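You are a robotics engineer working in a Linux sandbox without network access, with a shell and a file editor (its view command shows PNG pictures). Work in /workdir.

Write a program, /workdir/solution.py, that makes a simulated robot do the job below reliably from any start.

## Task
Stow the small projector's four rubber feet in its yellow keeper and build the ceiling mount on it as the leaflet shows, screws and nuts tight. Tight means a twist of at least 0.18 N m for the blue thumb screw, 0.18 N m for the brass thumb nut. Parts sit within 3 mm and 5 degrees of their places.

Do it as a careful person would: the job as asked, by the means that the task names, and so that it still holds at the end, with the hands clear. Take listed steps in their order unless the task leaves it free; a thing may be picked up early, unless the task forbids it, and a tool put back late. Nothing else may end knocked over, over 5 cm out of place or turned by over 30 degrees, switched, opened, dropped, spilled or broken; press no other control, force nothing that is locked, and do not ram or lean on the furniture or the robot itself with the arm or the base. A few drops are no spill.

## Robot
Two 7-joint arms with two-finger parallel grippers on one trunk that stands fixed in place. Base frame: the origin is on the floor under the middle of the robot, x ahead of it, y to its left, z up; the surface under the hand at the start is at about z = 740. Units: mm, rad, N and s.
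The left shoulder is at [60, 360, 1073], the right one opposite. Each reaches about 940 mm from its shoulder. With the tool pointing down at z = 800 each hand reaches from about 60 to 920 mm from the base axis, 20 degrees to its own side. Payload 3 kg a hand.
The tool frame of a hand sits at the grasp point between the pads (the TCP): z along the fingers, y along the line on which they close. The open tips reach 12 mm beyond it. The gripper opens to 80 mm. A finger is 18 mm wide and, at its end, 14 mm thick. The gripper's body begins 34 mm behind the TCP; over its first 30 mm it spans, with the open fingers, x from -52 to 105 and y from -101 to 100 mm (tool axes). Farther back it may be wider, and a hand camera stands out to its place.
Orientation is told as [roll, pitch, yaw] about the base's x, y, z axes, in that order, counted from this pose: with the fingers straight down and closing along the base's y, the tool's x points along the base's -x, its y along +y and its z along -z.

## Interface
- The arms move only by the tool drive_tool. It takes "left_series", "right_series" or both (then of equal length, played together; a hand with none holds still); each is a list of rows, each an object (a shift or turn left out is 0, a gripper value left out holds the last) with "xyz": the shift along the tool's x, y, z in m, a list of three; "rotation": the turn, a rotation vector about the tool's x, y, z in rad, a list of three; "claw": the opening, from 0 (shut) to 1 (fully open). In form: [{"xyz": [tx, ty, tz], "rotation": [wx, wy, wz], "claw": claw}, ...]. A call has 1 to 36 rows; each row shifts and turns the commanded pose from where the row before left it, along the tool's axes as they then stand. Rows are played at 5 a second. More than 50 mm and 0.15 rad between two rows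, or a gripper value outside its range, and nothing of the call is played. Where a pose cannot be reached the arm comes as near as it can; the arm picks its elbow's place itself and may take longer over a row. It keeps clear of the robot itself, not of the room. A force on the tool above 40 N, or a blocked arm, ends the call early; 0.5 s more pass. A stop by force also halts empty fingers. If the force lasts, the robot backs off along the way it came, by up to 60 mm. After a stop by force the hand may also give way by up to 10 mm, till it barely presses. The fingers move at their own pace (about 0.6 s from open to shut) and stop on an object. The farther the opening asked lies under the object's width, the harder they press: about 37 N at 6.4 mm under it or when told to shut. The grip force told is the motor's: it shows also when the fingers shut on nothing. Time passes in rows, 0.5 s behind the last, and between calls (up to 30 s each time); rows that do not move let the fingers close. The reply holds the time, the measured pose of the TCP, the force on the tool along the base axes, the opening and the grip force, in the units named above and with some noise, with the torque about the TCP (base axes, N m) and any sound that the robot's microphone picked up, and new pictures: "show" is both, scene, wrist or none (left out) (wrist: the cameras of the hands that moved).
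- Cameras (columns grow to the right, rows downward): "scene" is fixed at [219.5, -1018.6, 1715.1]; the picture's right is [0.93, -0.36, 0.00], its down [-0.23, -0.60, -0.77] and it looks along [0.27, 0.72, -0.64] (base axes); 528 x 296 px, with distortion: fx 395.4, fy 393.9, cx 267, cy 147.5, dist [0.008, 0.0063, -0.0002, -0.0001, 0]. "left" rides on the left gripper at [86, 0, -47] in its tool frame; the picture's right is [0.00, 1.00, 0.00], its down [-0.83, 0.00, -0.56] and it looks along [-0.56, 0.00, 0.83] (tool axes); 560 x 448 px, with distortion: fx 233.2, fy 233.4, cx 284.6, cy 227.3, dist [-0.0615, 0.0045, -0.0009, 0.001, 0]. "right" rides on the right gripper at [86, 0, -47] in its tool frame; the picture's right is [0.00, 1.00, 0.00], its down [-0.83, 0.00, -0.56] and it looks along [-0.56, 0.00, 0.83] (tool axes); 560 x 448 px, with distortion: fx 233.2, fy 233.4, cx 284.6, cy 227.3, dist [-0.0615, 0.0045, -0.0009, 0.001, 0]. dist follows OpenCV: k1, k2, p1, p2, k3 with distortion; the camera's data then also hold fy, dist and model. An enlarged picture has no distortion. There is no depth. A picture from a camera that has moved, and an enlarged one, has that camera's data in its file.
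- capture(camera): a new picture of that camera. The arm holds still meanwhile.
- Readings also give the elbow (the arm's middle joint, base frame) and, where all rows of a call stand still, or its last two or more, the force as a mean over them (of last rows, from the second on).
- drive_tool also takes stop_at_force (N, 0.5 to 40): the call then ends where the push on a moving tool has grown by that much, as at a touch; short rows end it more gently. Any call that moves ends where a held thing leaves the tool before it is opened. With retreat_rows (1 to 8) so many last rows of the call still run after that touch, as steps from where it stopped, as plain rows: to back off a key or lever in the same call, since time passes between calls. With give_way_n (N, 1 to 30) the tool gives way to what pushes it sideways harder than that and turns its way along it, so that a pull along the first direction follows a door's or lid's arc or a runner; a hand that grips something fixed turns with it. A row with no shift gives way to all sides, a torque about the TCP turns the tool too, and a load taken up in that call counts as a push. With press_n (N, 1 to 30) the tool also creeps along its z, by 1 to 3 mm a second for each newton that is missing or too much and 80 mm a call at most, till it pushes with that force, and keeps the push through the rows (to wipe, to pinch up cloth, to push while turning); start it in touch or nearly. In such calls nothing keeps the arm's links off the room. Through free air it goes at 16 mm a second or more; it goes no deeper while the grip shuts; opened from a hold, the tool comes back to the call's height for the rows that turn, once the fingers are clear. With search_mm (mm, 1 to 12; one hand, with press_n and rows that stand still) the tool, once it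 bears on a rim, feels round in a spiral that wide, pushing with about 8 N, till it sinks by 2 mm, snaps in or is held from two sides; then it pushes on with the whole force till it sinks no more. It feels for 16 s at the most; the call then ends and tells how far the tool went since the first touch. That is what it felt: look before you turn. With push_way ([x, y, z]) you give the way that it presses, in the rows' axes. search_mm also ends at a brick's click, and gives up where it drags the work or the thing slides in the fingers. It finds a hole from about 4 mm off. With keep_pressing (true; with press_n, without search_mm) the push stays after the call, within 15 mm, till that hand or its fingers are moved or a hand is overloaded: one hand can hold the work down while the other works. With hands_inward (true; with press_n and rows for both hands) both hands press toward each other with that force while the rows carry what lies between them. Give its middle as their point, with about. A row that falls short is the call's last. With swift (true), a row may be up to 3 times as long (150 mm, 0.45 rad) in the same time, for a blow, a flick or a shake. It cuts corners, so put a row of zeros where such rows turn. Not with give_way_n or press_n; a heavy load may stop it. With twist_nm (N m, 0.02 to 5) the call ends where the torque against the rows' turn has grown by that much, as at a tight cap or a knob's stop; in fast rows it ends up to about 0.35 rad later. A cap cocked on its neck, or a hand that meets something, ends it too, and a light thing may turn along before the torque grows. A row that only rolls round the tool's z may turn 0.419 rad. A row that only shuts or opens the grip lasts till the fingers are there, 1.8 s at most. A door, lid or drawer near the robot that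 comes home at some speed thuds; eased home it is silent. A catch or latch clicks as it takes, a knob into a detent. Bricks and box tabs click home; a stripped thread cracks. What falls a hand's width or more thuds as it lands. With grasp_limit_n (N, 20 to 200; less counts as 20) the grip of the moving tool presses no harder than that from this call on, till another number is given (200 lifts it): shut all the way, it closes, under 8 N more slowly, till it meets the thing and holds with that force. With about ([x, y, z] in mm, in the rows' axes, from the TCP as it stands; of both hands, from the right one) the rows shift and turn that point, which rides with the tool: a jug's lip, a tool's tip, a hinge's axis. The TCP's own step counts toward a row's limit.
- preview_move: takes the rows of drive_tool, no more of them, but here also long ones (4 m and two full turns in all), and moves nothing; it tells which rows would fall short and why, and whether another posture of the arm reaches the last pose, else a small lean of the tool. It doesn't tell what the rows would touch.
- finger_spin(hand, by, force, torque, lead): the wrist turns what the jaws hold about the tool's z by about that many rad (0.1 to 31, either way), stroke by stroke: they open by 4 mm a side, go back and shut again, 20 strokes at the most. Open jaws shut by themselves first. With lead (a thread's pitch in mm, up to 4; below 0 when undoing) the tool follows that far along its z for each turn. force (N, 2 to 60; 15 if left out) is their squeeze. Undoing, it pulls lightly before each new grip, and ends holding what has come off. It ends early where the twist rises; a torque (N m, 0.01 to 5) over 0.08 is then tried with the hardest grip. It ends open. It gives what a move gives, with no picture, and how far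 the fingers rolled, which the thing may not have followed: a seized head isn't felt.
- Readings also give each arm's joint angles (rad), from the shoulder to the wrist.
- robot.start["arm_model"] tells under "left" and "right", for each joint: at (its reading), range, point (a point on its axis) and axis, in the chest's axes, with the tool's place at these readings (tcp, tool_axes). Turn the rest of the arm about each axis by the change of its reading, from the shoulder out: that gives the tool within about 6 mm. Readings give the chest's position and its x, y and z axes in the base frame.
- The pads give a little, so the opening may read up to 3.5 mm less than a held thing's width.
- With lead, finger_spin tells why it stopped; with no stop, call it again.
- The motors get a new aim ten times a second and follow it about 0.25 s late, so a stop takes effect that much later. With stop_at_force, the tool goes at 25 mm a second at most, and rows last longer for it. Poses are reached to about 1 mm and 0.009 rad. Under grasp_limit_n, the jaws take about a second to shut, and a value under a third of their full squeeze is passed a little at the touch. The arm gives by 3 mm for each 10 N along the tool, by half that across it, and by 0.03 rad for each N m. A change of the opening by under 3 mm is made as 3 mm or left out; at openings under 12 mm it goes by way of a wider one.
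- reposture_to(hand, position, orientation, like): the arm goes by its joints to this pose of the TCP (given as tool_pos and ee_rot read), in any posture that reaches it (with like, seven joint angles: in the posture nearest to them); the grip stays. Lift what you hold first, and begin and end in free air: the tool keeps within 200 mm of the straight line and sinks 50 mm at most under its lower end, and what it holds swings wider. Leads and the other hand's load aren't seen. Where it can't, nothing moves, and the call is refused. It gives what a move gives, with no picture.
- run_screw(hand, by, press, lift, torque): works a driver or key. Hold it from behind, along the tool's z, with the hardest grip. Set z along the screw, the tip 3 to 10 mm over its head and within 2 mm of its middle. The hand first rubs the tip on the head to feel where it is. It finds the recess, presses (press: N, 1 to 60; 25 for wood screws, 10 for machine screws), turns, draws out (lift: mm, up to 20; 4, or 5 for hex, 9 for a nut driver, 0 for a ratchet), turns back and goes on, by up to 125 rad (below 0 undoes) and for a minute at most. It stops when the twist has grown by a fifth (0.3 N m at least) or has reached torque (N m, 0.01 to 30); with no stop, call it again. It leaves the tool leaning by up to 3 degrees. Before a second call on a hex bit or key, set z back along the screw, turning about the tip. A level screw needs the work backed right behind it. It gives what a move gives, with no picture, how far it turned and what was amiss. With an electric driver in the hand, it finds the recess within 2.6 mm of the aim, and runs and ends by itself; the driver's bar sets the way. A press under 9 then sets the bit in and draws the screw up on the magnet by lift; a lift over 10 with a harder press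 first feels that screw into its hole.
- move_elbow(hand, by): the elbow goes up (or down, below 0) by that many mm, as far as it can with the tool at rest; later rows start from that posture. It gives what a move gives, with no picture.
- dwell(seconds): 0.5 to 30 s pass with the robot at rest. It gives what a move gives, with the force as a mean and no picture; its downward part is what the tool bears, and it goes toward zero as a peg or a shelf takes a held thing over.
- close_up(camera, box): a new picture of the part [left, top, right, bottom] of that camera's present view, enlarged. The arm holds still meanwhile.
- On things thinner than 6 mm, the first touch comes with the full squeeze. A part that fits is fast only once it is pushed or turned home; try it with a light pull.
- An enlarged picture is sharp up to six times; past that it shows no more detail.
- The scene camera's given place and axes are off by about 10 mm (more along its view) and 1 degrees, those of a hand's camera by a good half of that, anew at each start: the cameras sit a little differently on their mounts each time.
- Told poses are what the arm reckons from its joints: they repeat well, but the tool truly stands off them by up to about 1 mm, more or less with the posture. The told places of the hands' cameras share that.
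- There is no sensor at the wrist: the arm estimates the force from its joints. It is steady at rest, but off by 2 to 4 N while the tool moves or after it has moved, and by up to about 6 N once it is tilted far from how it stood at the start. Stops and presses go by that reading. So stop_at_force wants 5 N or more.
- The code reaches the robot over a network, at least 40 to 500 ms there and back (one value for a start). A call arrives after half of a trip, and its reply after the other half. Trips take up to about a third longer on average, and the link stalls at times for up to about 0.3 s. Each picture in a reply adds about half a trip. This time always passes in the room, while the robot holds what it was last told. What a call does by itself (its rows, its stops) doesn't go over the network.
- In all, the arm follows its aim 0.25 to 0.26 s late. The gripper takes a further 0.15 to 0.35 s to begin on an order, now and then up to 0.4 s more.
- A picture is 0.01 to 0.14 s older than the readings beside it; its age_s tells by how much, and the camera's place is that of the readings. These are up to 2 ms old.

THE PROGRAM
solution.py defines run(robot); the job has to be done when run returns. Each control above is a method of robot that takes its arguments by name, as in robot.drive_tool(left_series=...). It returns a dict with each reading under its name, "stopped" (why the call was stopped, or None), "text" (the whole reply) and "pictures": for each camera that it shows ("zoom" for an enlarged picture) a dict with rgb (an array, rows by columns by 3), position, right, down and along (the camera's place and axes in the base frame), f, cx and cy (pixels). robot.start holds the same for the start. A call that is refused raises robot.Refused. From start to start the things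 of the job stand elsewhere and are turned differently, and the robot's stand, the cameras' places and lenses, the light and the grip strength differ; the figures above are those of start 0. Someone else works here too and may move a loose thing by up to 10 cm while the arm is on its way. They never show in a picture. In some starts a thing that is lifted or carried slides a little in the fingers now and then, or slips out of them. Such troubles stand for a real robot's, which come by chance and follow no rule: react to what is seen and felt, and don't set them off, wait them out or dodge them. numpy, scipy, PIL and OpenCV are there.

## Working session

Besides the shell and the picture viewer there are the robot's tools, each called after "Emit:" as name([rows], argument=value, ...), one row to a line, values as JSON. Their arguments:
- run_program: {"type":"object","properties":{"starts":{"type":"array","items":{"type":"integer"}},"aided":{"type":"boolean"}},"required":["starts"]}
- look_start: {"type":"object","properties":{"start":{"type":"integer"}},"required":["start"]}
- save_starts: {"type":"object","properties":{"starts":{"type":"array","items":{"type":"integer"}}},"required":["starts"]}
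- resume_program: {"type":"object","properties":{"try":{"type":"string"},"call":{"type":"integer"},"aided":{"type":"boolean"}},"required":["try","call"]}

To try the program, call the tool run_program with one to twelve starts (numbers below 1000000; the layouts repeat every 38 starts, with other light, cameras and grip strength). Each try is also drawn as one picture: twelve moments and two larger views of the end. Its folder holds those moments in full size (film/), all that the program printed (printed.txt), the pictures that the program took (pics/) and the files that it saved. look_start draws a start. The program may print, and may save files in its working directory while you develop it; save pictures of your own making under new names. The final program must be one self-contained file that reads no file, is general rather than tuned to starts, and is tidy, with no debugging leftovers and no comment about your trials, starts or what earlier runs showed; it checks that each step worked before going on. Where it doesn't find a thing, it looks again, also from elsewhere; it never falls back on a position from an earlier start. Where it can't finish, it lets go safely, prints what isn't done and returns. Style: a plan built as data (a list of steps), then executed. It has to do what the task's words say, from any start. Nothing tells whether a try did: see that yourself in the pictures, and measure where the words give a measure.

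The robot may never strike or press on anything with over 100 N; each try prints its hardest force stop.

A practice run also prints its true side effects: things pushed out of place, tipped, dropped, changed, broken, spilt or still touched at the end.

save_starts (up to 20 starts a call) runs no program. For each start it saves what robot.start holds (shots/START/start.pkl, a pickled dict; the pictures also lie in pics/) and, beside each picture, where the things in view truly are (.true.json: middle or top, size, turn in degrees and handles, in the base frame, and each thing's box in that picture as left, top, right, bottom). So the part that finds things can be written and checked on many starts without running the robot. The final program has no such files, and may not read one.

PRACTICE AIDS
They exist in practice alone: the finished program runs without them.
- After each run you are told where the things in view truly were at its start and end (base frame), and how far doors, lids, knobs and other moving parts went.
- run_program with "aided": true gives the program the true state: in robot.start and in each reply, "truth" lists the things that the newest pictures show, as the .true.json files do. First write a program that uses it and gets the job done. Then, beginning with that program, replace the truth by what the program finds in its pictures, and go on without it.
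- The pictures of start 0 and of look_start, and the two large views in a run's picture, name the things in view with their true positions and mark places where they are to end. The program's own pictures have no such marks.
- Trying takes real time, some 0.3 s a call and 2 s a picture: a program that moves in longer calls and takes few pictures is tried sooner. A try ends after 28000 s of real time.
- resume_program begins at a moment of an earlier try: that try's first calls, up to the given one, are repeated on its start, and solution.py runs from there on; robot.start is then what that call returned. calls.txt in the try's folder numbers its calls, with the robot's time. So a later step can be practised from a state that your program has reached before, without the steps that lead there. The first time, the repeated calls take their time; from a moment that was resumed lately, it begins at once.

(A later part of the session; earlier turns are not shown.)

```bash
cd /workdir; cat src/a_geometry.py src/b_models.py
```

```text
"""Stow a projector's rubber feet and build the ceiling mount on it.

Every part is described by a small solid model. The hand cameras are calibrated on the yellow keeper, the
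parts are found by colour and measured by fitting their models to edges, and a planner picks grasps that
are within reach and clear of everything on the table. Units: mm, rad, N.
"""
from collections import namedtuple

import cv2
import numpy as np
from scipy.optimize import least_squares
from scipy.spatial.transform import Rotation

cv2.setNumThreads(1)


# ---------------------------------------------------------------------------------------------- geometry

X, Y, Z = np.eye(3)
DOWN = np.diag([-1.0, 1.0, -1.0])
rad = np.radians


def unit(v):
    v = np.asarray(v, float)
    return v / np.maximum(np.linalg.norm(v, axis=-1, keepdims=True), 1e-12)


def dot(a, b):
    return (a * b).sum(-1)


def wrap(angle):
    return (angle + np.pi) % (2 * np.pi) - np.pi


def rotation(axis, angle):
    """Rotation matrices about one unit axis, for an angle or an array of angles."""
    k = np.array([[0, -axis[2], axis[1]], [axis[2], 0, -axis[0]], [-axis[1], axis[0], 0]], float)
    angle = np.asarray(angle, float)[..., None, None]
    return np.eye(3) + np.sin(angle) * k + (1 - np.cos(angle)) * (k @ k)


def frame(position=(0, 0, 0), axes=np.eye(3)):
    axes, position = np.asarray(axes, float), np.asarray(position, float)
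    pose = np.zeros(np.broadcast_shapes(axes.shape[:-2], position.shape[:-1]) + (4, 4))
    pose[..., :3, :3], pose[..., :3, 3], pose[..., 3, 3] = axes, position, 1
    return pose


def shift(x=0.0, y=0.0, z=0.0):
    return frame((x, y, z))


def turn(axis, angle):
    return frame(axes=rotation(axis, angle))


def inverse(pose):
    axes = np.swapaxes(pose[..., :3, :3], -1, -2)
    return frame(-(axes @ pose[..., :3, 3:])[..., 0], axes)


def apply(pose, points):
    return np.asarray(points, float) @ pose[:3, :3].T + pose[:3, 3]


def carried(poses, spheres):
    """Spheres (x, y, z, radius) given in a frame, for each of some poses of that frame."""
    points = spheres[..., :3] @ np.swapaxes(poses[:, :3, :3], 1, 2) + poses[:, None, :3, 3]
    return np.dstack([points, np.broadcast_to(spheres[..., 3], points.shape[:2])])


def from_twist(twist):
    return frame(twist[:3], Rotation.from_rotvec(twist[3:]).as_matrix())


def to_twist(pose):
    return np.r_[pose[:3, 3], Rotation.from_matrix(pose[:3, :3]).as_rotvec()]


def apart(a, b):
    """Distance and angle between two poses."""
    twist = to_twist(inverse(a) @ b)
    return np.linalg.norm(twist[:3]), np.linalg.norm(twist[3:])


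def between(a, b, share):
    return a @ from_twist(share * to_twist(inverse(a) @ b))


def angle_between(a, b):
    return np.arccos(np.clip(dot(unit(a), unit(b)), -1, 1))


def swing(a, b):
    """The shortest rotation that takes direction a to direction b."""
    axis = np.cross(unit(a), unit(b))
    if np.linalg.norm(axis) < 1e-9:
        axis = np.cross(a, [0.36, 0.48, 0.8])
    return rotation(unit(axis), angle_between(a, b))


def heading(pose):
    return np.arctan2(pose[1, 0], pose[0, 0])


def circle(x, y, radius):
    a = np.linspace(0, 2 * np.pi, 72, endpoint=False)
    return np.c_[x + radius * np.cos(a), y + radius * np.sin(a)]


def arc(x, y, radius, first, last):
    a = np.linspace(first, last, 16)
    return np.c_[x + radius * np.cos(a), y + radius * np.sin(a)]


def rectangle(half_x, half_y, corner=0.0):
    signs = [(1, 1), (-1, 1), (-1, -1), (1, -1)]
    if not corner:
        return np.array(signs) * [half_x, half_y]
    return np.vstack([arc(sx * (half_x - corner), sy * (half_y - corner), corner, k * np.pi / 2, (k + 1) * np.pi / 2)
                      for k, (sx, sy) in enumerate(signs)])


def slot(a, b, radius):
    way = np.arctan2(b[1] - a[1], b[0] - a[0])
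    return np.vstack([arc(*b, radius, way - np.pi / 2, way + np.pi / 2),
                      arc(*a, radius, way + np.pi / 2, way + 1.5 * np.pi)])


class Solids:
    """A set of upright prisms with rounded corners (boxes and cylinders), each in a frame of its own."""

    SIDES = np.arange(16) * np.pi / 8
    NORMALS = np.vstack([np.c_[np.cos(SIDES), np.sin(SIDES), np.zeros(16)], Z, -Z])

    def __init__(self, poses=(), sizes=()):
        self.poses = np.reshape(poses, (-1, 4, 4)).astype(float)
        self.sizes = np.reshape(sizes, (-1, 4)).astype(float)  # three half sizes and the corner radius

    def __len__(self):
        return len(self.sizes)

    def __add__(self, other):
        return Solids(np.vstack([self.poses, other.poses]), np.vstack([self.sizes, other.sizes]))

    def moved(self, pose):
        return Solids(pose @ self.poses, self.sizes)

    def local(self, points):
        return (points[None] - self.poses[:, None, :3, 3]) @ self.poses[:, :3, :3]

    def distances(self, points):
        """Signed distance from each solid (rows) to each point (columns)."""
        over = np.abs(self.local(np.asarray(points, float))) - self.sizes[:, None, :3]
        corner = self.sizes[:, None, 3]
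        x, y, z = over[..., 0] + corner, over[..., 1] + corner, over[..., 2]
        side = np.hypot(np.maximum(x, 0), np.maximum(y, 0)) + np.minimum(np.maximum(x, y), 0) - corner
        return np.hypot(np.maximum(side, 0), np.maximum(z, 0)) + np.minimum(np.maximum(side, z), 0)

    def distance(self, points):
        return self.distances(points).min(0, initial=1e3)

    def near(self, point, radius):
        keep = self.distances([point])[:, 0] < radius
        return Solids(self.poses[keep], self.sizes[keep])

    def bounds(self):
        """The lowest and the highest corner of a box in base axes round each solid."""
        axes, corner = self.poses[:, :3, :3], self.sizes[:, 3:]
        core = self.sizes[:, :3] - corner * [1, 1, 0]
        half = (np.abs(axes) @ core[..., None])[..., 0] + corner * np.hypot(axes[..., 0], axes[..., 1])
        return self.poses[:, :3, 3] - half, self.poses[:, :3, 3] + half

    def room(self, spheres, most):
        """The narrowest gap, up to most, between the solids and each group of spheres (groups x spheres x 4)."""
        flat = spheres.reshape(-1, 4)
        gaps = np.full(len(flat), float(most))
        low, high = (np.ascontiguousarray((flat[:, :3] + side * (flat[:, 3:] + most)).T) for side in (-1, 1))
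        starts, ends = self.bounds()
        for k in np.flatnonzero(((starts < high.max(1, initial=-1e9)) & (ends > low.min(1, initial=1e9))).all(1)):
            near = np.flatnonzero(low[2] < ends[k, 2])
            for axis in (0, 1):
                near = near[(low[axis, near] < ends[k, axis]) & (high[axis, near] > starts[k, axis])]
            gap = Solids(self.poses[k], self.sizes[k]).distances(flat[near, :3])[0] - flat[near, 3]
            gaps[near] = np.minimum(gaps[near], gap)
        return gaps.reshape(spheres.shape[:2]).min(1, initial=most)

    def hits(self, eye, points, shrink=0.25):
        """For each ray from the eye to a point, the share of its length at which it first meets a solid."""
        if not len(self) or not len(points):
            return np.full(len(points), np.inf)
        corner = self.sizes[:, 3:]
        core = np.c_[self.sizes[:, :2] - corner, self.sizes[:, 2]]
        reach = core @ np.abs(self.NORMALS).T + 0.98 * corner * (self.NORMALS[:, 2] == 0) - shrink
        origin = self.local(np.array([eye]))
        room = (reach[:, None] - origin @ self.NORMALS.T).astype(np.float32)
        rate = ((self.local(points) - origin) @ self.NORMALS.T).astype(np.float32)
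        rate[np.abs(rate) < 1e-6] = 1e-6
        share = room / rate
        enter = np.where(rate < 0, share, 0).max(-1)
        leave = np.where(rate > 0, share, np.inf).min(-1)
        return np.where((enter < leave) & (enter > 0), enter, np.inf).min(0)

    def hulls(self):
        """The corner points of each solid."""
        a = self.SIDES + np.pi / 16
        way = np.c_[np.cos(a), np.sin(a)]
        corner = self.sizes[:, None, 3:]
        ring = np.sign(way) * (self.sizes[:, None, :2] - corner) + corner * way
        height = np.broadcast_to(self.sizes[:, None, 2:3], ring.shape[:2] + (1,))
        points = np.hstack([np.dstack([ring, height]), np.dstack([ring, -height])])
        return points @ np.swapaxes(self.poses[:, :3, :3], 1, 2) + self.poses[:, None, :3, 3]


def block(low, high, corner=0.0, at=np.eye(4)):
    low, high = np.array(low, float), np.array(high, float)
    return Solids(at @ frame((low + high) / 2), np.r_[(high - low) / 2, corner])


def cylinder(radius, z0, z1, at=np.eye(4)):
    return block((-radius, -radius, z0), (radius, radius, z1), radius, at)


class Shape:
    """A rigid model: solids that hide and collide, and the edges that show in a picture."""

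    def __init__(self, spacing=1.5):
        self.spacing = spacing
        self.solids = Solids()
        self.edges = np.zeros((0, 13))  # point, tangent, the two face normals, 1 if rounded
        self.cones = []

    def add(self, *solids):
        self.solids = sum(solids, self.solids)
        return self

    def edge(self, at, points, tangents, one, other, rounded=False):
        vectors = [np.broadcast_to(v, points.shape) @ at[:3, :3].T for v in (tangents, one, other)]
        self.edges = np.vstack([self.edges, np.c_[np.hstack([apply(at, points)] + vectors), [rounded] * len(points)]])

    def lathe(self, profile, at=np.eye(4), solid=True):
        """A turned body. The profile lists (radius, height) with the material on its left; a third figure is the
        radius of a rounded edge, which shows only as an outline."""
        fillets = [corner[2] if len(corner) > 2 else 0 for corner in profile]
        profile = np.array([corner[:2] for corner in profile], float)
        ways = unit(np.diff(profile, axis=0))
        for corner, fillet, before, after in zip(profile[1:-1], fillets[1:], ways, ways[1:]):
            if before[0] * after[1] - before[1] * after[0] > 0.4:
                r, z = corner + 0.27 * fillet * (after - before)
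                a = np.linspace(0, 2 * np.pi, max(20, int(2 * np.pi * r / self.spacing)), endpoint=False)
                out = np.c_[np.cos(a), np.sin(a), 0 * a]
                self.edge(at, r * out + z * Z, np.cross(Z, out), before[1] * out - before[0] * Z,
                          after[1] * out - after[0] * Z, fillet > 0)
        for (r0, z0), (r1, z1), low, high in zip(profile, profile[1:], fillets, fillets[1:]):
            if z1 - z0 > 1.2:
                self.cones.append((at, r0, z0 + low, r1, z1 - high))
            if solid and z1 > z0:
                self.add(cylinder(min(r0, r1), z0 + 0.3 * low, z1 - 0.3 * high, at))
        return self

    def wall(self, outline, z0, z1, at=np.eye(4), hole=False, foot=True):
        """The edges of an outline (anticlockwise) drawn out from z0 to z1; a hole shows only its near rim."""
        outline = np.asarray(outline, float)
        outline = outline[np.linalg.norm(outline - np.roll(outline, 1, 0), axis=1) > 1e-6]
        steps = np.roll(outline, -1, 0) - outline
        lengths = np.linalg.norm(steps, axis=1)
        ends = np.cumsum(lengths)
        count = max(16, int(ends[-1] / self.spacing))
        along = (np.arange(count) + 0.5) * ends[-1] / count
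        k = np.searchsorted(ends, along)
        ways = np.c_[unit(steps), 0 * lengths]
        points = np.c_[outline[k], 0 * k] + ways[k] * (along - ends[k] + lengths[k])[:, None]
        out = np.cross(ways, Z)
        self.edge(at, points + z1 * Z, ways[k], Z, Z if hole else out[k])
        if foot:
            self.edge(at, points + z0 * Z, ways[k], -Z, -Z if hole else out[k])
        if not hole and z1 - z0 > 4:
            heights = np.arange(z0 + 1, z1 - 0.5, self.spacing)
            for i in np.flatnonzero(np.cross(np.roll(ways, 1, 0), ways)[:, 2] > 0.6):
                self.edge(at, np.r_[outline[i], 0] + heights[:, None] * Z, Z, out[i - 1], out[i])
        return self

    def box(self, low, high, corner=0.0, at=np.eye(4), foot=True):
        low, high = np.array(low, float), np.array(high, float)
        outline = rectangle(*(high - low)[:2] / 2, corner) + (high + low)[:2] / 2
        return self.wall(outline, low[2], high[2], at, foot=foot).add(block(low, high, corner, at))

    def include(self, other, at=np.eye(4)):
        e = other.edges
        turned = [e[:, k:k + 3] @ at[:3, :3].T for k in (3, 6, 9)]
        self.edges = np.vstack([self.edges, np.hstack([apply(at, e[:, :3])] + turned + [e[:, 12:]])])
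        self.cones += [(at @ cone[0],) + cone[1:] for cone in other.cones]
        return self.add(other.solids.moved(at))

    def facing(self, eye):
        """Points and tangents of the edges and outlines that face an eye given in the model's frame."""
        e = self.edges
        sight = unit(eye - e[:, :3])
        one, other = dot(sight, e[:, 6:9]), dot(sight, e[:, 9:12])
        seen = (np.maximum(one, other) > 0.03) & ((e[:, 12] == 0) | (np.minimum(one, other) < 0))
        found = [e[seen, :6]]
        for at, r0, z0, r1, z1 in self.cones:
            x, y, z = apply(inverse(at), eye)
            touch = (r0 + (z - z0) * (r1 - r0) / (z1 - z0)) / max(np.hypot(x, y), 1e-6)
            if abs(touch) < 0.9:
                count = max(1, int((z1 - z0) / self.spacing * 1.5))
                share = (np.arange(count)[:, None] + 0.5) / count
                for a in np.arctan2(y, x) + np.array([-1, 1]) * np.arccos(touch):
                    low, high = apply(at, [[r * np.cos(a), r * np.sin(a), h] for r, h in ((r0, z0), (r1, z1))])
                    found.append(np.c_[low + share * (high - low), np.tile(unit(high - low), (count, 1))])
        found = np.vstack(found)
        return found[:, :3], found[:, 3:]
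# ------------------------------------------------------------------------------------------------ models

SOCKETS = [(100, 72), (100, -72), (-100, -72), (-100, 72)]
RINGS = [(x, -82.4) for x in (-54, -18, 18, 54)]
DECK, PLATEAU, RING_FLOOR, SOCKET_FLOOR = 80.0, 88.0, 82.0, 89.0
ARM_TOP, DISC_TOP, STUD_X = 108.0, 111.0, 56.0
CHEEK, PIN_HEIGHT = 18.6, 27.0
SPINS = turn(Z, np.arange(24) * np.pi / 12)
HALVES, FIXED = SPINS[::12], SPINS[:1]


def keeper_shape():
    shape = Shape(1.5).box((-69, -95.4, RING_FLOOR - 0.5), (69, -69.4, RING_FLOOR), foot=False)
    for x, y in RINGS:
        shape.lathe([(11.77, 0), (11.77, 5.8), (9.68, 5.8), (9.68, 5)], shift(x, y, RING_FLOOR), solid=False)
        shape.add(cylinder(11.77, 0, 5.8, shift(x, y, RING_FLOOR)))
    return shape


def projector_shape():
    shape = keeper_shape().add(block((-130, -105, 0), (130, 105, DECK - 3), 14),
                               block((-126, -101, DECK - 3), (126, 101, DECK), 14),
                               block((-77.5, -56, DECK), (77.5, 56, PLATEAU), 10),
                               cylinder(35, 105, 127, shift(72, 0, 42) @ turn(X, np.pi / 2)))
    for x, y in SOCKETS:
        shape.lathe([(12.75, DECK), (12.75, 93.8, 0.6), (9.8, 93.8), (9.8, 93)], shift(x, y), solid=False)
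        shape.add(cylinder(12.75, DECK, SOCKET_FLOOR, shift(x, y)))
        for k in range(8):
            shape.add(block((9.3, -4.5, SOCKET_FLOOR), (12.3, 4.5, 94), 0, shift(x, y) @ turn(Z, k * np.pi / 4)))
        for radius in (4.8, 2.65):
            shape.wall(circle(x, y, radius), SOCKET_FLOOR, 89.3, hole=True, foot=False)
    return shape


def foot_shape():
    return Shape(1.0).lathe([(0, 0), (8.2, 0, 1.0), (8.2, 16.2, 1.5), (0, 16.2)])


def spacer_shape():
    return Shape(1.0).lathe([(2.75, 1), (2.75, 0), (8.28, 0, 1.2), (8.28, 16.1), (5.4, 16.1), (4.65, 18.6),
                             (2.75, 18.6), (2.75, 17.6)])


def screw_shape():
    return Shape(1.0).lathe([(0, -22.3), (1.7, -22.3), (2.25, -21.4), (2.25, 0), (8.4, 0), (8.4, 2.1), (4.9, 2.1), (4.9, 7),
                             (12.7, 7, 0.9), (12.7, 19, 0.9), (0, 19)])


def nut_shape():
    return Shape(1.0).lathe([(3, 1), (3, 0), (7.2, 0), (7.2, 5.2), (12.9, 5.2), (12.9, 15.9), (3, 15.9), (3, 15)])


def pin_shape():
    return Shape(1.0).lathe([(0, -46), (1.7, -46), (3.55, -42), (3.55, 0), (9, 0), (9, 3), (7.45, 7), (7.45, 22),
                             (9, 26), (9, 29), (8, 30), (0, 30)])


def arm_shape():
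    hole, width = np.array([44.0, 72.0]), 11.5
    a, quarter = np.arctan2(hole[1], hole[0]), np.pi / 2
    shape = Shape(1.5).wall(np.vstack([arc(hole[0], -hole[1], width, -a - quarter, quarter - a), [[width / np.sin(a), 0]],
                                       arc(*hole, width, a - quarter, a + quarter),
                                       arc(0, 0, width, a + quarter, 3 * quarter - a)]), -3, 0)
    for side in (-1, 1):
        end = hole * [1, side]
        shape.wall(circle(*end, 6), -3, 0, hole=True).wall(slot(0.24 * end, 0.75 * end, 2.6), -3, 0, hole=True)
        shape.add(block((-width, -width, -3), (np.hypot(*hole) + width, width, 0), width, turn(Z, side * a)))
    return shape.lathe([(2.95, 0), (2.95, 14.7), (2.35, 15.5), (0, 15.5)]).add(block((-5, -7, -20), (5, 7, -3)))


def disc_shape():
    shape = Shape(2.0).lathe([(0, -3), (75, -3), (75, 0), (0, 0)])
    for half in (np.eye(4), turn(Z, np.pi)):
        cheek = half @ turn(X, np.pi / 2)
        shape.wall(circle(STUD_X, 0, 4.3), -3, 0, half, hole=True)
        shape.wall(np.vstack([[[-18.5, 0], [18.5, 0]], arc(0, 27, 18.5, 0, np.pi)]), 15.7, CHEEK, cheek)
        shape.wall(circle(0, PIN_HEIGHT, 4.5), 15.7, CHEEK, cheek, hole=True)
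        shape.add(block((-18.5, 0, 15.7), (18.5, 27, CHEEK), 0, cheek), cylinder(18.5, 15.7, CHEEK, cheek @ shift(y=27)))
        shape.box((15.7, -15.7, 0), (18.5, 15.7, 12), at=half)
    return shape


def post_shape():
    shape = Shape(2.0).box((-45, -25, 77), (45, 25, 88), 7).box((-14.8, -14.8, 0), (14.8, 14.8, 77))
    for x in (-32, 32):
        shape.wall(slot((x, -9), (x, 9), 3.5), 77, 88, hole=True)
    return shape.wall(circle(0, 0, 4.6), -14.8, 14.8, shift(z=PIN_HEIGHT) @ turn(X, np.pi / 2), hole=True)


def screw_tray_shape():
    shape = Shape(3.0).box((-76.2, -95.1, 0), (76.2, 95.1, 7))
    for y in (-69, -23, 23, 69):
        shape.lathe([(7.3, 7), (7.3, 32.2), (3.4, 32.2), (3.4, 31)], shift(48.4, y)).add(cylinder(2.5, 7, 12, shift(1, y)))
    return shape.add(cylinder(2.5, 7, 12, shift(-49, 23)), cylinder(2.5, 7, 12, shift(-49, 69)),
                     block((-34, -63, 7), (-11, -42, 26)))


def arm_tray_shape():
    shape = Shape(3.0).box((-94.8, -71.8, 0), (94.8, 71.8, 6.2))
    for x, y in rectangle(72, 57.7):
        shape.lathe([(8.8, 6.2), (8.8, 24), (5.2, 24), (5.2, 26.6), (0, 26.6)], shift(x, y))
    return shape


def stand_shape():
    shape = Shape(2.0).box((-35, -35, 0), (35, 35, 6.3)).wall(rectangle(18.4, 18.4), 6.3, 17.4, foot=False)
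    return shape.wall(rectangle(16, 16), 6.3, 17.4, hole=True, foot=False).add(
        *(block((16, -18.4, 6.3), (18.4, 18.4, 17.4), 0, side) for side in SPINS[::6]))


def leaflet_shape():
    board = turn(Y, rad(27))
    return Shape(6.0).wall(rectangle(150, 212) + [150, 0], -1, 0, board @ turn(Y, -np.pi / 2), foot=False).add(
        block((0, -212, 0), (6, 212, 300), 0, board))


def balls(low, high, radius):
    """Spheres (x, y, z, radius) that line a box from inside."""
    steps = [np.linspace(a + radius, b - radius, int(np.ceil((b - a - 2 * radius) / (1.5 * radius))) + 1)
             for a, b in zip(low, high)]
    index = np.indices([len(s) for s in steps]).reshape(3, -1).T
    index = index[((index == 0) | (index == index.max(0))).any(1)]
    return np.c_[np.array([s[k] for s, k in zip(steps, index.T)]).T, np.full(len(index), radius)]


FINGER_BOXES = [((-8.8, 0, -6), (8.8, 14, 12.2), 3.5), ((-10, 3, -22), (10, 21, -6), 6), ((-11, 5, -36), (11, 27, -20), 7)]
FINGER = np.vstack([balls(*box) for box in FINGER_BOXES])
PALM = np.vstack([balls((-26, -102, -58), (26, 102, -34), 12), balls((-32, -102, -102), (32, 102, -50), 22),
                  balls((-54, -18, -82), (-26, 18, -44), 12), balls((68, -24, -70), (107, 24, -29), 12),
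                  [[38, 0, -76, 18], [58, 0, -66, 18], [0, 0, -120, 48], [0, 0, -160, 50], [0, 0, -215, 55]]])


def finger_balls(gap):
    return np.vstack([(FINGER + [0, gap / 2, 0, 0]) * [1, side, 1, 1] for side in (1, -1)])


def hand_solids(gap):
    """What hides the view of the hand's own camera."""
    return sum((block(low, high, 0, turn(Z, half) @ shift(y=gap / 2)) for low, high, _ in FINGER_BOXES
                for half in (0, np.pi)), block((-26, -102, -100), (26, 102, -34)))


PAD_MIDDLE = 3.4
JAW_PLAY = 9.0  # how much wider than a thing the jaws open
Grip = namedtuple('Grip', 'tool width cost')


def grips(centre, width, angles, backs=(0,), cost=0.0, about=FIXED):
    """Grips that close along y on a centre: they lean about y by the angles and may be drawn back a little."""
    return [Grip(frame(centre) @ spun @ turn(Y, rad(angle)) @ frame(axes=DOWN) @ shift(z=-PAD_MIDDLE - back),
                 width, cost + (back / 8) ** 2) for spun in about for angle in angles for back in backs]


class Kind:
    """What all things of one sort share: shape, colour, symmetries, grips and the ways to lie.

    leans: how it rests on a level surface; tilts: how else it may be found; painted: the heights between which it
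    has its colour; holds: the grips to try (a kind without any stands level on the table).
    """

    def __init__(self, name, shape, colour, turns=FIXED, holds=(), leans=((Y, 0),), tilts=(), painted=(-99, 130)):
        self.name, self.shape, self.colour, self.turns = name, shape, colour, turns
        self.grips = [grip for grip in holds if shape.solids.room(
            carried(grip.tool[None], np.vstack([PALM, finger_balls(grip.width + JAW_PLAY)])), 2)[0] > 1]
        self.round = len(turns) > 2
        corners = shape.solids.hulls().reshape(-1, 3)
        self.middle = (corners.min(0) + corners.max(0)) / 2
        self.radius = np.linalg.norm(corners - self.middle, axis=1).max()
        self.balls = shape.edges[::1 + len(shape.edges) // 80, :4] * [1, 1, 1, 0]
        self.rests = [self.resting(turn(axis, rad(angle))) for axis, angle in leans]
        leans = np.array([turn(axis, rad(angle)) for axis, angle in [*leans, *tilts]])
        self.attitudes = (SPINS[:, None] @ leans).reshape(-1, 4, 4)
        low, high = corners.min(0), corners.max(0)
        margin, count = 6 + self.radius / 20, int(np.clip(2 * self.radius, 60, 240))
        points = np.random.default_rng(0).uniform(low - margin, high + margin, (30000, 3))
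        distance = np.maximum(shape.solids.distance(points), np.maximum(painted[0] - points[:, 2], points[:, 2] - painted[1]))
        self.inner = points[distance < -0.4][:count]  # points that have its colour, and points around it that don't
        if high[2] - low[2] < 50 and not self.round:
            points[:, 2] = np.median(self.inner[:, 2])
            distance = shape.solids.distance(points)
        self.outer = points[(distance > 3) & (distance < margin)][:count]

    def resting(self, lean):
        """The leaning pose that has the middle over the origin and the lowest point at height zero."""
        x, y, _ = apply(lean, self.middle)
        return shift(-x, -y, -self.shape.solids.moved(lean).bounds()[0][:, 2].min()) @ lean


AROUND = range(-135, 136, 15)
STANDS_OR_LIES = ((Y, 0), (Y, 90))
TUMBLED = ((Y, 180), (Y, 45), (Y, 135))
QUARTER = turn(Z, [np.pi / 2])
FOOT = Kind('rubber foot', foot_shape(), 'black', SPINS, grips((0, 0, 11.5), 16.4, AROUND, (1.5, 4, 7)), STANDS_OR_LIES)
SPACER = Kind('spacer', spacer_shape(), 'white', SPINS, grips((0, 0, 11), 16.7, AROUND, (2, 4.5, 7.5)),
              STANDS_OR_LIES, TUMBLED)
SCREW = Kind('thumb screw', screw_shape(), 'blue', SPINS, grips((0, 0, 13), 25.8, AROUND, (0, 3, 6)),
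             ((Y, 90),), ((Y, 0), (Y, 70), (Y, 110), (Y, 180)), (7, 19))
NUT = Kind('thumb nut', nut_shape(), 'yellow', SPINS, grips((0, 0, 10.5), 26.4, AROUND, (1, 3.5, 6)),
           STANDS_OR_LIES, TUMBLED)
PIN = Kind('locking pin', pin_shape(), 'red', SPINS, grips((0, 0, 15), 16.0, AROUND, (0, 3, 6)),
           ((Y, 82.6),), ((Y, 90),), (0, 30))
ARM = Kind('mount arm', arm_shape(), 'white', FIXED,
           grips((0, 0, 9), 5.9, [0], [1.5], about=SPINS) + grips((0, 0, 12.5), 5.9, [-20, 20], cost=0.3, about=SPINS[::2])
           + grips((0, 0, 13.8), 5.9, [-40, 40], cost=0.8, about=SPINS[::2]),
           ((Y, 18.6),), ((Y, 0), (X, 10), (X, -10)), (-3, 0))
DISC = Kind('mount disc', disc_shape(), 'white', HALVES,
            grips((0, 0, 30), 37.2, range(-60, 61, 10))
            + grips((0, 17.1, 24), 37.0, range(-60, 61, 15), cost=1.5, about=QUARTER)
            + grips((0, -17.1, 24), 37.0, range(-60, 61, 15), cost=1.5, about=QUARTER))
POST = Kind('drop post', post_shape(), 'white', HALVES,
            grips((0, 0, 81), 50.0, range(-30, 31, 10)) + grips((24, 0, 82.5), 50.0, range(30, 136, 15), cost=0.3)
            + grips((-24, 0, 82.5), 50.0, range(-135, -29, 15), cost=0.3)
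            + grips((0, 0, 60), 29.6, [-120, -105, -90, -75, -60, 60, 75, 90, 105, 120], [6], 0.2, QUARTER),
            ((Y, 0), (X, 82.4), (Y, 68.6)), ((X, 36), (Y, 36), (Y, 180)))
PROJECTOR = Kind('projector', projector_shape(), 'dark', painted=(70, 80))
KEEPER = Kind('keeper', keeper_shape(), 'yellow')
SCREW_TRAY = Kind('screw tray', screw_tray_shape(), 'grey')
ARM_TRAY = Kind('arm tray', arm_tray_shape(), 'grey', HALVES)
STAND = Kind('post stand', stand_shape(), 'grey', HALVES)
LEAFLET = Kind('leaflet', leaflet_shape(), 'white')
STOCK = {LEAFLET: 1, DISC: 1, ARM: 2, POST: 1, SCREW_TRAY: 1, ARM_TRAY: 1, STAND: 1, PIN: 1, SCREW: 4, NUT: 2, SPACER: 4}
```

```bash
cd /workdir; cat src/c_vision.py
```

```text
# ------------------------------------------------------------------------------------------------ vision

Fit = namedtuple('Fit', 'pose support count information')


# Each colour as the means and spreads of its hues (see below), counted from those of the table's wood.
COLOURS = [('wood', (0, 0, -0.05), (0.04, 0.07, 0.5)), ('wood', (-0.04, 0.09, -0.3), (0.03, 0.05, 0.3)),
           ('white', (-0.155, 0.285, 0.3), (0.035, 0.05, 0.28)), ('white', (-0.1, 0.2, 0.05), (0.035, 0.05, 0.3)),
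           ('grey', (-0.22, 0.38, -0.2), (0.035, 0.04, 0.22)), ('dark', (-0.18, 0.38, -1.1), (0.07, 0.09, 0.35)),
           ('dark', (0, 0.05, -1.9), (0.1, 0.2, 0.35)), ('yellow', (0.08, -0.75, -0.2), (0.12, 0.3, 0.7)),
           ('blue', (-0.7, 1.1, -0.6), (0.25, 0.28, 0.6)), ('red', (1.0, 0.22, -0.9), (0.28, 0.16, 0.5))]
SHRINK = 3  # colours are judged in a picture this much smaller


def hues(rgb):
    """For each pixel the logarithms of red over green, of blue over green, and of green."""
    red, green, blue = np.moveaxis(np.log(rgb.astype(np.float32) + 4), -1, 0)
    return np.stack([red - green, blue - green, green], -1)


class View:
    """An undistorted picture with its camera's pose, the solids of the hand that took it and its hues of wood."""

    def __init__(self, picture, pose, hand=Solids(), wood=0.0):
        self.rgb = np.ascontiguousarray(picture['rgb'])
        self.focal, self.centre = picture['f'], np.array([picture['cx'], picture['cy']])
        self.size = np.array(self.rgb.shape[1::-1])
        self.pose, self.hand, self.wood = pose, hand, wood
        self.cache = {}

    @property
    def eye(self):
        return self.pose[:3, 3]

    def project(self, points):
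        local = (np.asarray(points, float) - self.eye) @ self.pose[:3, :3]
        return self.centre + self.focal * local[..., :2] / np.maximum(local[..., 2:], 1.0)

    def scale(self, point):
        """Pixels to the mm at a point."""
        return self.focal / max((point - self.eye) @ self.pose[:3, 2], 20.0)

    def inside(self, pixels, border=3):
        return ((pixels >= border) & (pixels <= self.size - 1 - border)).all(-1)

    def share(self, colour):
        """How likely each pixel of the small picture has a colour."""
        if 'colours' not in self.cache:
            small = cv2.resize(self.rgb, None, fx=1 / SHRINK, fy=1 / SHRINK, interpolation=cv2.INTER_AREA)
            found = hues(small) - self.wood
            odds = np.array([(1 + (((found - mean) / spread) ** 2).sum(-1) / 8) ** -5.5 / np.prod(spread) ** 0.5
                             for _, mean, spread in COLOURS], np.float32)
            self.cache['colours'] = odds / (odds.sum(0) + 0.02)
        return self.cache['colours'][[name == colour for name, _, _ in COLOURS]].sum(0)

    def small_lens(self):
        """The matrix that takes a direction (base axes) to its pixel in the small picture."""
        x, y = self.centre - (SHRINK - 1) / 2
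        return np.array([[self.focal, 0, x], [0, self.focal, y], [0, 0, SHRINK]]) @ self.pose[:3, :3].T

    def heights(self, solids):
        """For each pixel of the small picture, the height at which its ray meets the solids (0 where it doesn't)."""
        key = solids.poses.tobytes() + self.pose.tobytes()
        if key not in self.cache:
            found = np.zeros(self.share('wood').shape, np.float32)
            pixels = self.project(solids.hulls()) / SHRINK
            boxes = np.clip([pixels.min(1) - 3, pixels.max(1) + 4], 0, found.shape[::-1]).astype(int)
            for k in np.flatnonzero((boxes[1] > boxes[0]).all(1)):
                rows, columns = np.mgrid[boxes[0, k, 1]:boxes[1, k, 1], boxes[0, k, 0]:boxes[1, k, 0]].reshape(2, -1)
                rays = unit(np.c_[columns, rows, np.ones(len(rows))] @ np.linalg.inv(self.small_lens()).T)
                length = Solids(solids.poses[k], solids.sizes[k]).hits(self.eye, self.eye + rays, -2.0)
                height = np.where(np.isfinite(length), self.eye[2] + np.minimum(length, 1e4) * rays[:, 2], 0)
                found[rows, columns] = np.maximum(found[rows, columns], height)
            self.cache[key] = found if found.any() else 0.0
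        return self.cache[key]

    def contrast(self, pixels, normals, blur):
        """Relative colour step across the given normals (one for each row of pixels)."""
        if blur not in self.cache:
            image = self.rgb.astype(np.float32)
            light = cv2.GaussianBlur(image.mean(-1), (0, 0), 4 + 2 * blur) + 14
            smooth = cv2.GaussianBlur(image, (0, 0), blur)
            gx, gy = (cv2.Sobel(smooth, -1, *d, scale=np.hypot(blur, 0.9) * 2.5 / 8) for d in ((1, 0), (0, 1)))
            self.cache[blur] = np.dstack([(gx * gx - gy * gy).mean(-1), 2 * (gx * gy).mean(-1)]) / light[..., None] ** 2
        tensor = cv2.remap(self.cache[blur], pixels.astype(np.float32), None, cv2.INTER_LINEAR)
        nx, ny = normals[:, :1], normals[:, 1:]
        return np.sqrt(np.maximum(tensor[..., 0] * (nx * nx - ny * ny) + tensor[..., 1] * 2 * nx * ny, 0))

    def edges(self, shape, pose, blockers, most=450):
        """The model's edge points and tangents (model frame) that this picture can show."""
        points, tangents = shape.facing(apply(inverse(pose), self.eye))
        world = apply(pose, points)
        keep = np.flatnonzero(self.inside(self.project(world), 5))
        if len(keep) > most:
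            keep = keep[np.linspace(0, len(keep) - 1, most).astype(int)]
        if len(keep):
            middle = world[keep].mean(0)
            span = np.linalg.norm(world[keep] - middle, axis=1).max()
            others = blockers + self.hand
            line = middle + np.linspace(0, 1, 24)[:, None] * (self.eye - middle)
            close = others.distances(line).min(1) < span + 12
            others = Solids(others.poses[close], others.sizes[close])
            keep = keep[(shape.solids.moved(pose) + others).hits(self.eye, world[keep]) > 0.999]
        return points[keep], tangents[keep]

    def normals(self, points, tangents):
        pixels = self.project(points)
        way = unit(self.project(points + 0.05 * tangents) - pixels)
        return pixels, np.c_[-way[:, 1], way[:, 0]]

    def match(self, pixels, normals, reach):
        """The likeliest edge within reach (pixels) along each normal: its offset and a weight."""
        offsets = np.arange(-int(reach) - 2, int(reach) + 3)
        line = pixels[:, None] + offsets[:, None] * normals[:, None]
        aside = 2.0 * normals[:, None, ::-1] * [-1, 1]
        profile = sum(self.contrast(line + k * aside, normals, 1.0) for k in (-1, 0, 1)) / 3
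        left, mid, right = profile[:, :-2], profile[:, 1:-1], profile[:, 2:]
        firm = np.clip(mid - 0.02, 0, None) / (mid + 0.09) * ((mid >= left) & (mid > right))
        k = (firm * np.exp(-0.5 * (offsets[1:-1] / (0.8 * reach)) ** 2)).argmax(1)
        left, mid, right, firm = (a[np.arange(len(k)), k] for a in (left, mid, right, firm))
        return offsets[1:-1][k] + np.clip(0.5 * (right - left) / (2 * mid - left - right + 1e-9), -0.5, 0.5), firm

    def best_shift(self, pixels, normals, reach):
        """The shift of a whole set of edge points, up to reach (pixels), that covers the most edges."""
        best, step = np.zeros(2), max(reach / 12, 1.0)
        pixels, normals = pixels[::1 + len(pixels) // 200], normals[::1 + len(pixels) // 200]
        steps = np.arange(-np.ceil(reach / step), np.ceil(reach / step) + 1) * step
        shifts = np.stack(np.meshgrid(steps, steps), -1).reshape(-1, 2)
        step_up = self.contrast(pixels[:, None] + shifts, normals, 1.0 if step < 1.6 else 2.5)
        score = (step_up / (step_up + 0.12)).mean(0) * (1 - 0.08 * dot(shifts, shifts) / reach ** 2)
        return best + shifts[score.argmax()]


def evidence(found):
    """Ranks fits of one thing in the same views: edges that show count for it, those that don't against it."""
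    return found.count * (found.support - 0.3) if found.support > 0.3 else found.support - 0.3


def pixel_rates(view, points, centre):
    """How the pixels of points move with a shift of the body and a turn of it about centre (n x 2 x 6)."""
    axes = view.pose[:3, :3]
    local = (points - view.eye) @ axes
    by_shift = (axes.T[:2] - (local[:, :2] / local[:, 2:])[:, :, None] * axes[:, 2]) * view.focal / local[:, 2:, None]
    return np.dstack([by_shift, np.cross((points - centre)[:, None], by_shift)])


def fit(shape, pose, views, spread, blockers=Solids(), search=0.0, reach=1.5, play=0.25, axes=np.eye(3)):
    """Fit a model's pose to the edges in some views.

    spread: how far (mm and rad, along and about the axes) the truth may be from the given pose; search: the radius in mm
    of a first search for the whole outline; reach: the radius of the search for each edge; play: how far
    the views may disagree in mm.
    """
    first = pose
    pivot = apply(inverse(pose), np.mean([apply(pose, shape.solids.poses[:, :3, 3].mean(0))], axis=0))
    basis = np.kron(np.eye(2), axes)
    prior = basis @ np.diag(1 / np.asarray(spread, float) ** 2) @ basis.T

    def moved(pose, twist):
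        centre = apply(pose, pivot)
        return frame(centre) @ from_twist(twist) @ frame(-centre) @ pose

    if search:
        matrix, pull = prior[:3, :3] * 0.25, np.zeros(3)
        for view in views:
            points, tangents = view.edges(shape, pose, blockers)
            if len(points) > 12:
                world = apply(pose, points)
                scale = view.scale(world.mean(0))
                found = view.best_shift(*view.normals(world, tangents @ pose[:3, :3].T), search * scale)
                rate = pixel_rates(view, world.mean(0)[None], world.mean(0))[0, :, :3]
                weight = 1 / (1 + 0.3 * scale) ** 2
                matrix, pull = matrix + weight * rate.T @ rate, pull + weight * rate.T @ found
        pose = frame(np.linalg.solve(matrix, pull)) @ pose

    drift = np.zeros((len(views), 3))
    size = 6 + drift.size
    for stage, share in enumerate((1.0, 0.7, 0.45, 0.25, 0.1, 0.0)):
        if stage in (0, 2, 4):
            seen = [view.edges(shape, frame(d) @ pose, blockers) for view, d in zip(views, drift)]
        centre = apply(pose, pivot)
        rates, offsets, weights, widths = [], [], [], []
        for k, (view, (points, tangents)) in enumerate(zip(views, seen)):
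            if len(points) > 5:
                world = apply(pose, points) + drift[k]
                pixels, normals = view.normals(world, tangents @ pose[:3, :3].T)
                width = max(reach * share * view.scale(centre), 2.0 + 1.5 * share)
                offset, weight = view.match(pixels, normals, width)
                rate = np.zeros((len(world), size))
                rate[:, :6] = np.einsum('ni,nij->nj', normals, pixel_rates(view, world, centre))
                rate[:, 6 + 3 * k:9 + 3 * k] = rate[:, :3]
                rates.append(rate), offsets.append(offset), weights.append(weight)
                widths.append(np.full(len(world), width))
        if not rates:
            return Fit(first, 0.0, 0, prior)
        rates, offsets, weights, widths = (np.concatenate(a) for a in (rates, offsets, weights, widths))
        held = np.eye(size) / play ** 2
        held[:6, :6] = prior
        gone = np.r_[centre - apply(first, pivot), to_twist(pose @ inverse(first))[3:], drift.ravel()]
        step = np.zeros(size)
        for soft in (0.6, 0.45, 0.35, 0.3):
            trust = weights / (1 + ((offsets - rates @ step) / (soft * widths)) ** 2) ** 2 / (1 + (widths / 3) ** 2)
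            matrix = rates.T @ (rates * trust[:, None]) + held
            step = np.linalg.solve(matrix, rates.T @ (trust * offsets) - held @ gone)
        pose, drift = moved(pose, step[:6]), drift + step[6:].reshape(-1, 3)
    support = np.mean(np.minimum(weights / 0.5, 1) * np.exp(-0.5 * ((offsets - rates @ step) / 1.1) ** 2))
    return Fit(pose, support, len(offsets), np.linalg.inv(np.linalg.inv(matrix)[:6, :6]))


def calibrate(shape, pose, views):
    """Shift the cameras of one hand's views on their mount till all agree on a level model.

    Returns the shift of the camera, the model's pose and how many of the views bear them out.
    """
    told, first = [view.pose for view in views], pose
    doubt = np.diag([0.2] * 3 + [0.001] * 3) ** 2
    spread = np.array([8, 8, 8, 0.01, 0.01, 0.01, 20, 20, 8, 0.002, 0.002, 0.1])
    x = np.zeros(12)
    for search, reach, slack in ((16, 3.0, 15), (4, 2.0, 5), (0, 1.0, 2)):
        fits = [fit(shape, pose, [view], np.array([1, 1, 1, 0.002, 0.002, 0.004]) * slack, Solids(), search, reach, 0.01)
                for view in views]
        middle = shape.solids.poses[:, :3, 3].mean(0)
        seen = [(camera, inverse(view.pose) @ found.pose,
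                 found.support ** 2 * np.linalg.inv(np.linalg.cholesky(np.linalg.inv(found.information) + doubt)))
                for camera, view, found in zip(told, views, fits)]

        def errors(x):
            model = first @ from_twist(x[6:])
            found = [camera @ from_twist(x[:6]) @ local for camera, local, _ in seen]
            gaps = [np.r_[apply(each, middle) - apply(model, middle), to_twist(each @ inverse(model))[3:]] for each in found]
            return np.concatenate([weight @ gap for (_, _, weight), gap in zip(seen, gaps)] + [x / spread])

        for loss in ('soft_l1', 'cauchy'):
            x = least_squares(errors, x, x_scale=spread, loss=loss, f_scale=2.0).x
        pose = first @ from_twist(x[6:])
        for view, camera in zip(views, told):
            view.pose = camera @ from_twist(x[:6])
    agreed = np.linalg.norm(errors(x)[:-12].reshape(-1, 6), axis=1) < 5
    return from_twist(x[:6]), pose, sum(agreed & np.array([found.support > 0.55 for found in fits]))
```

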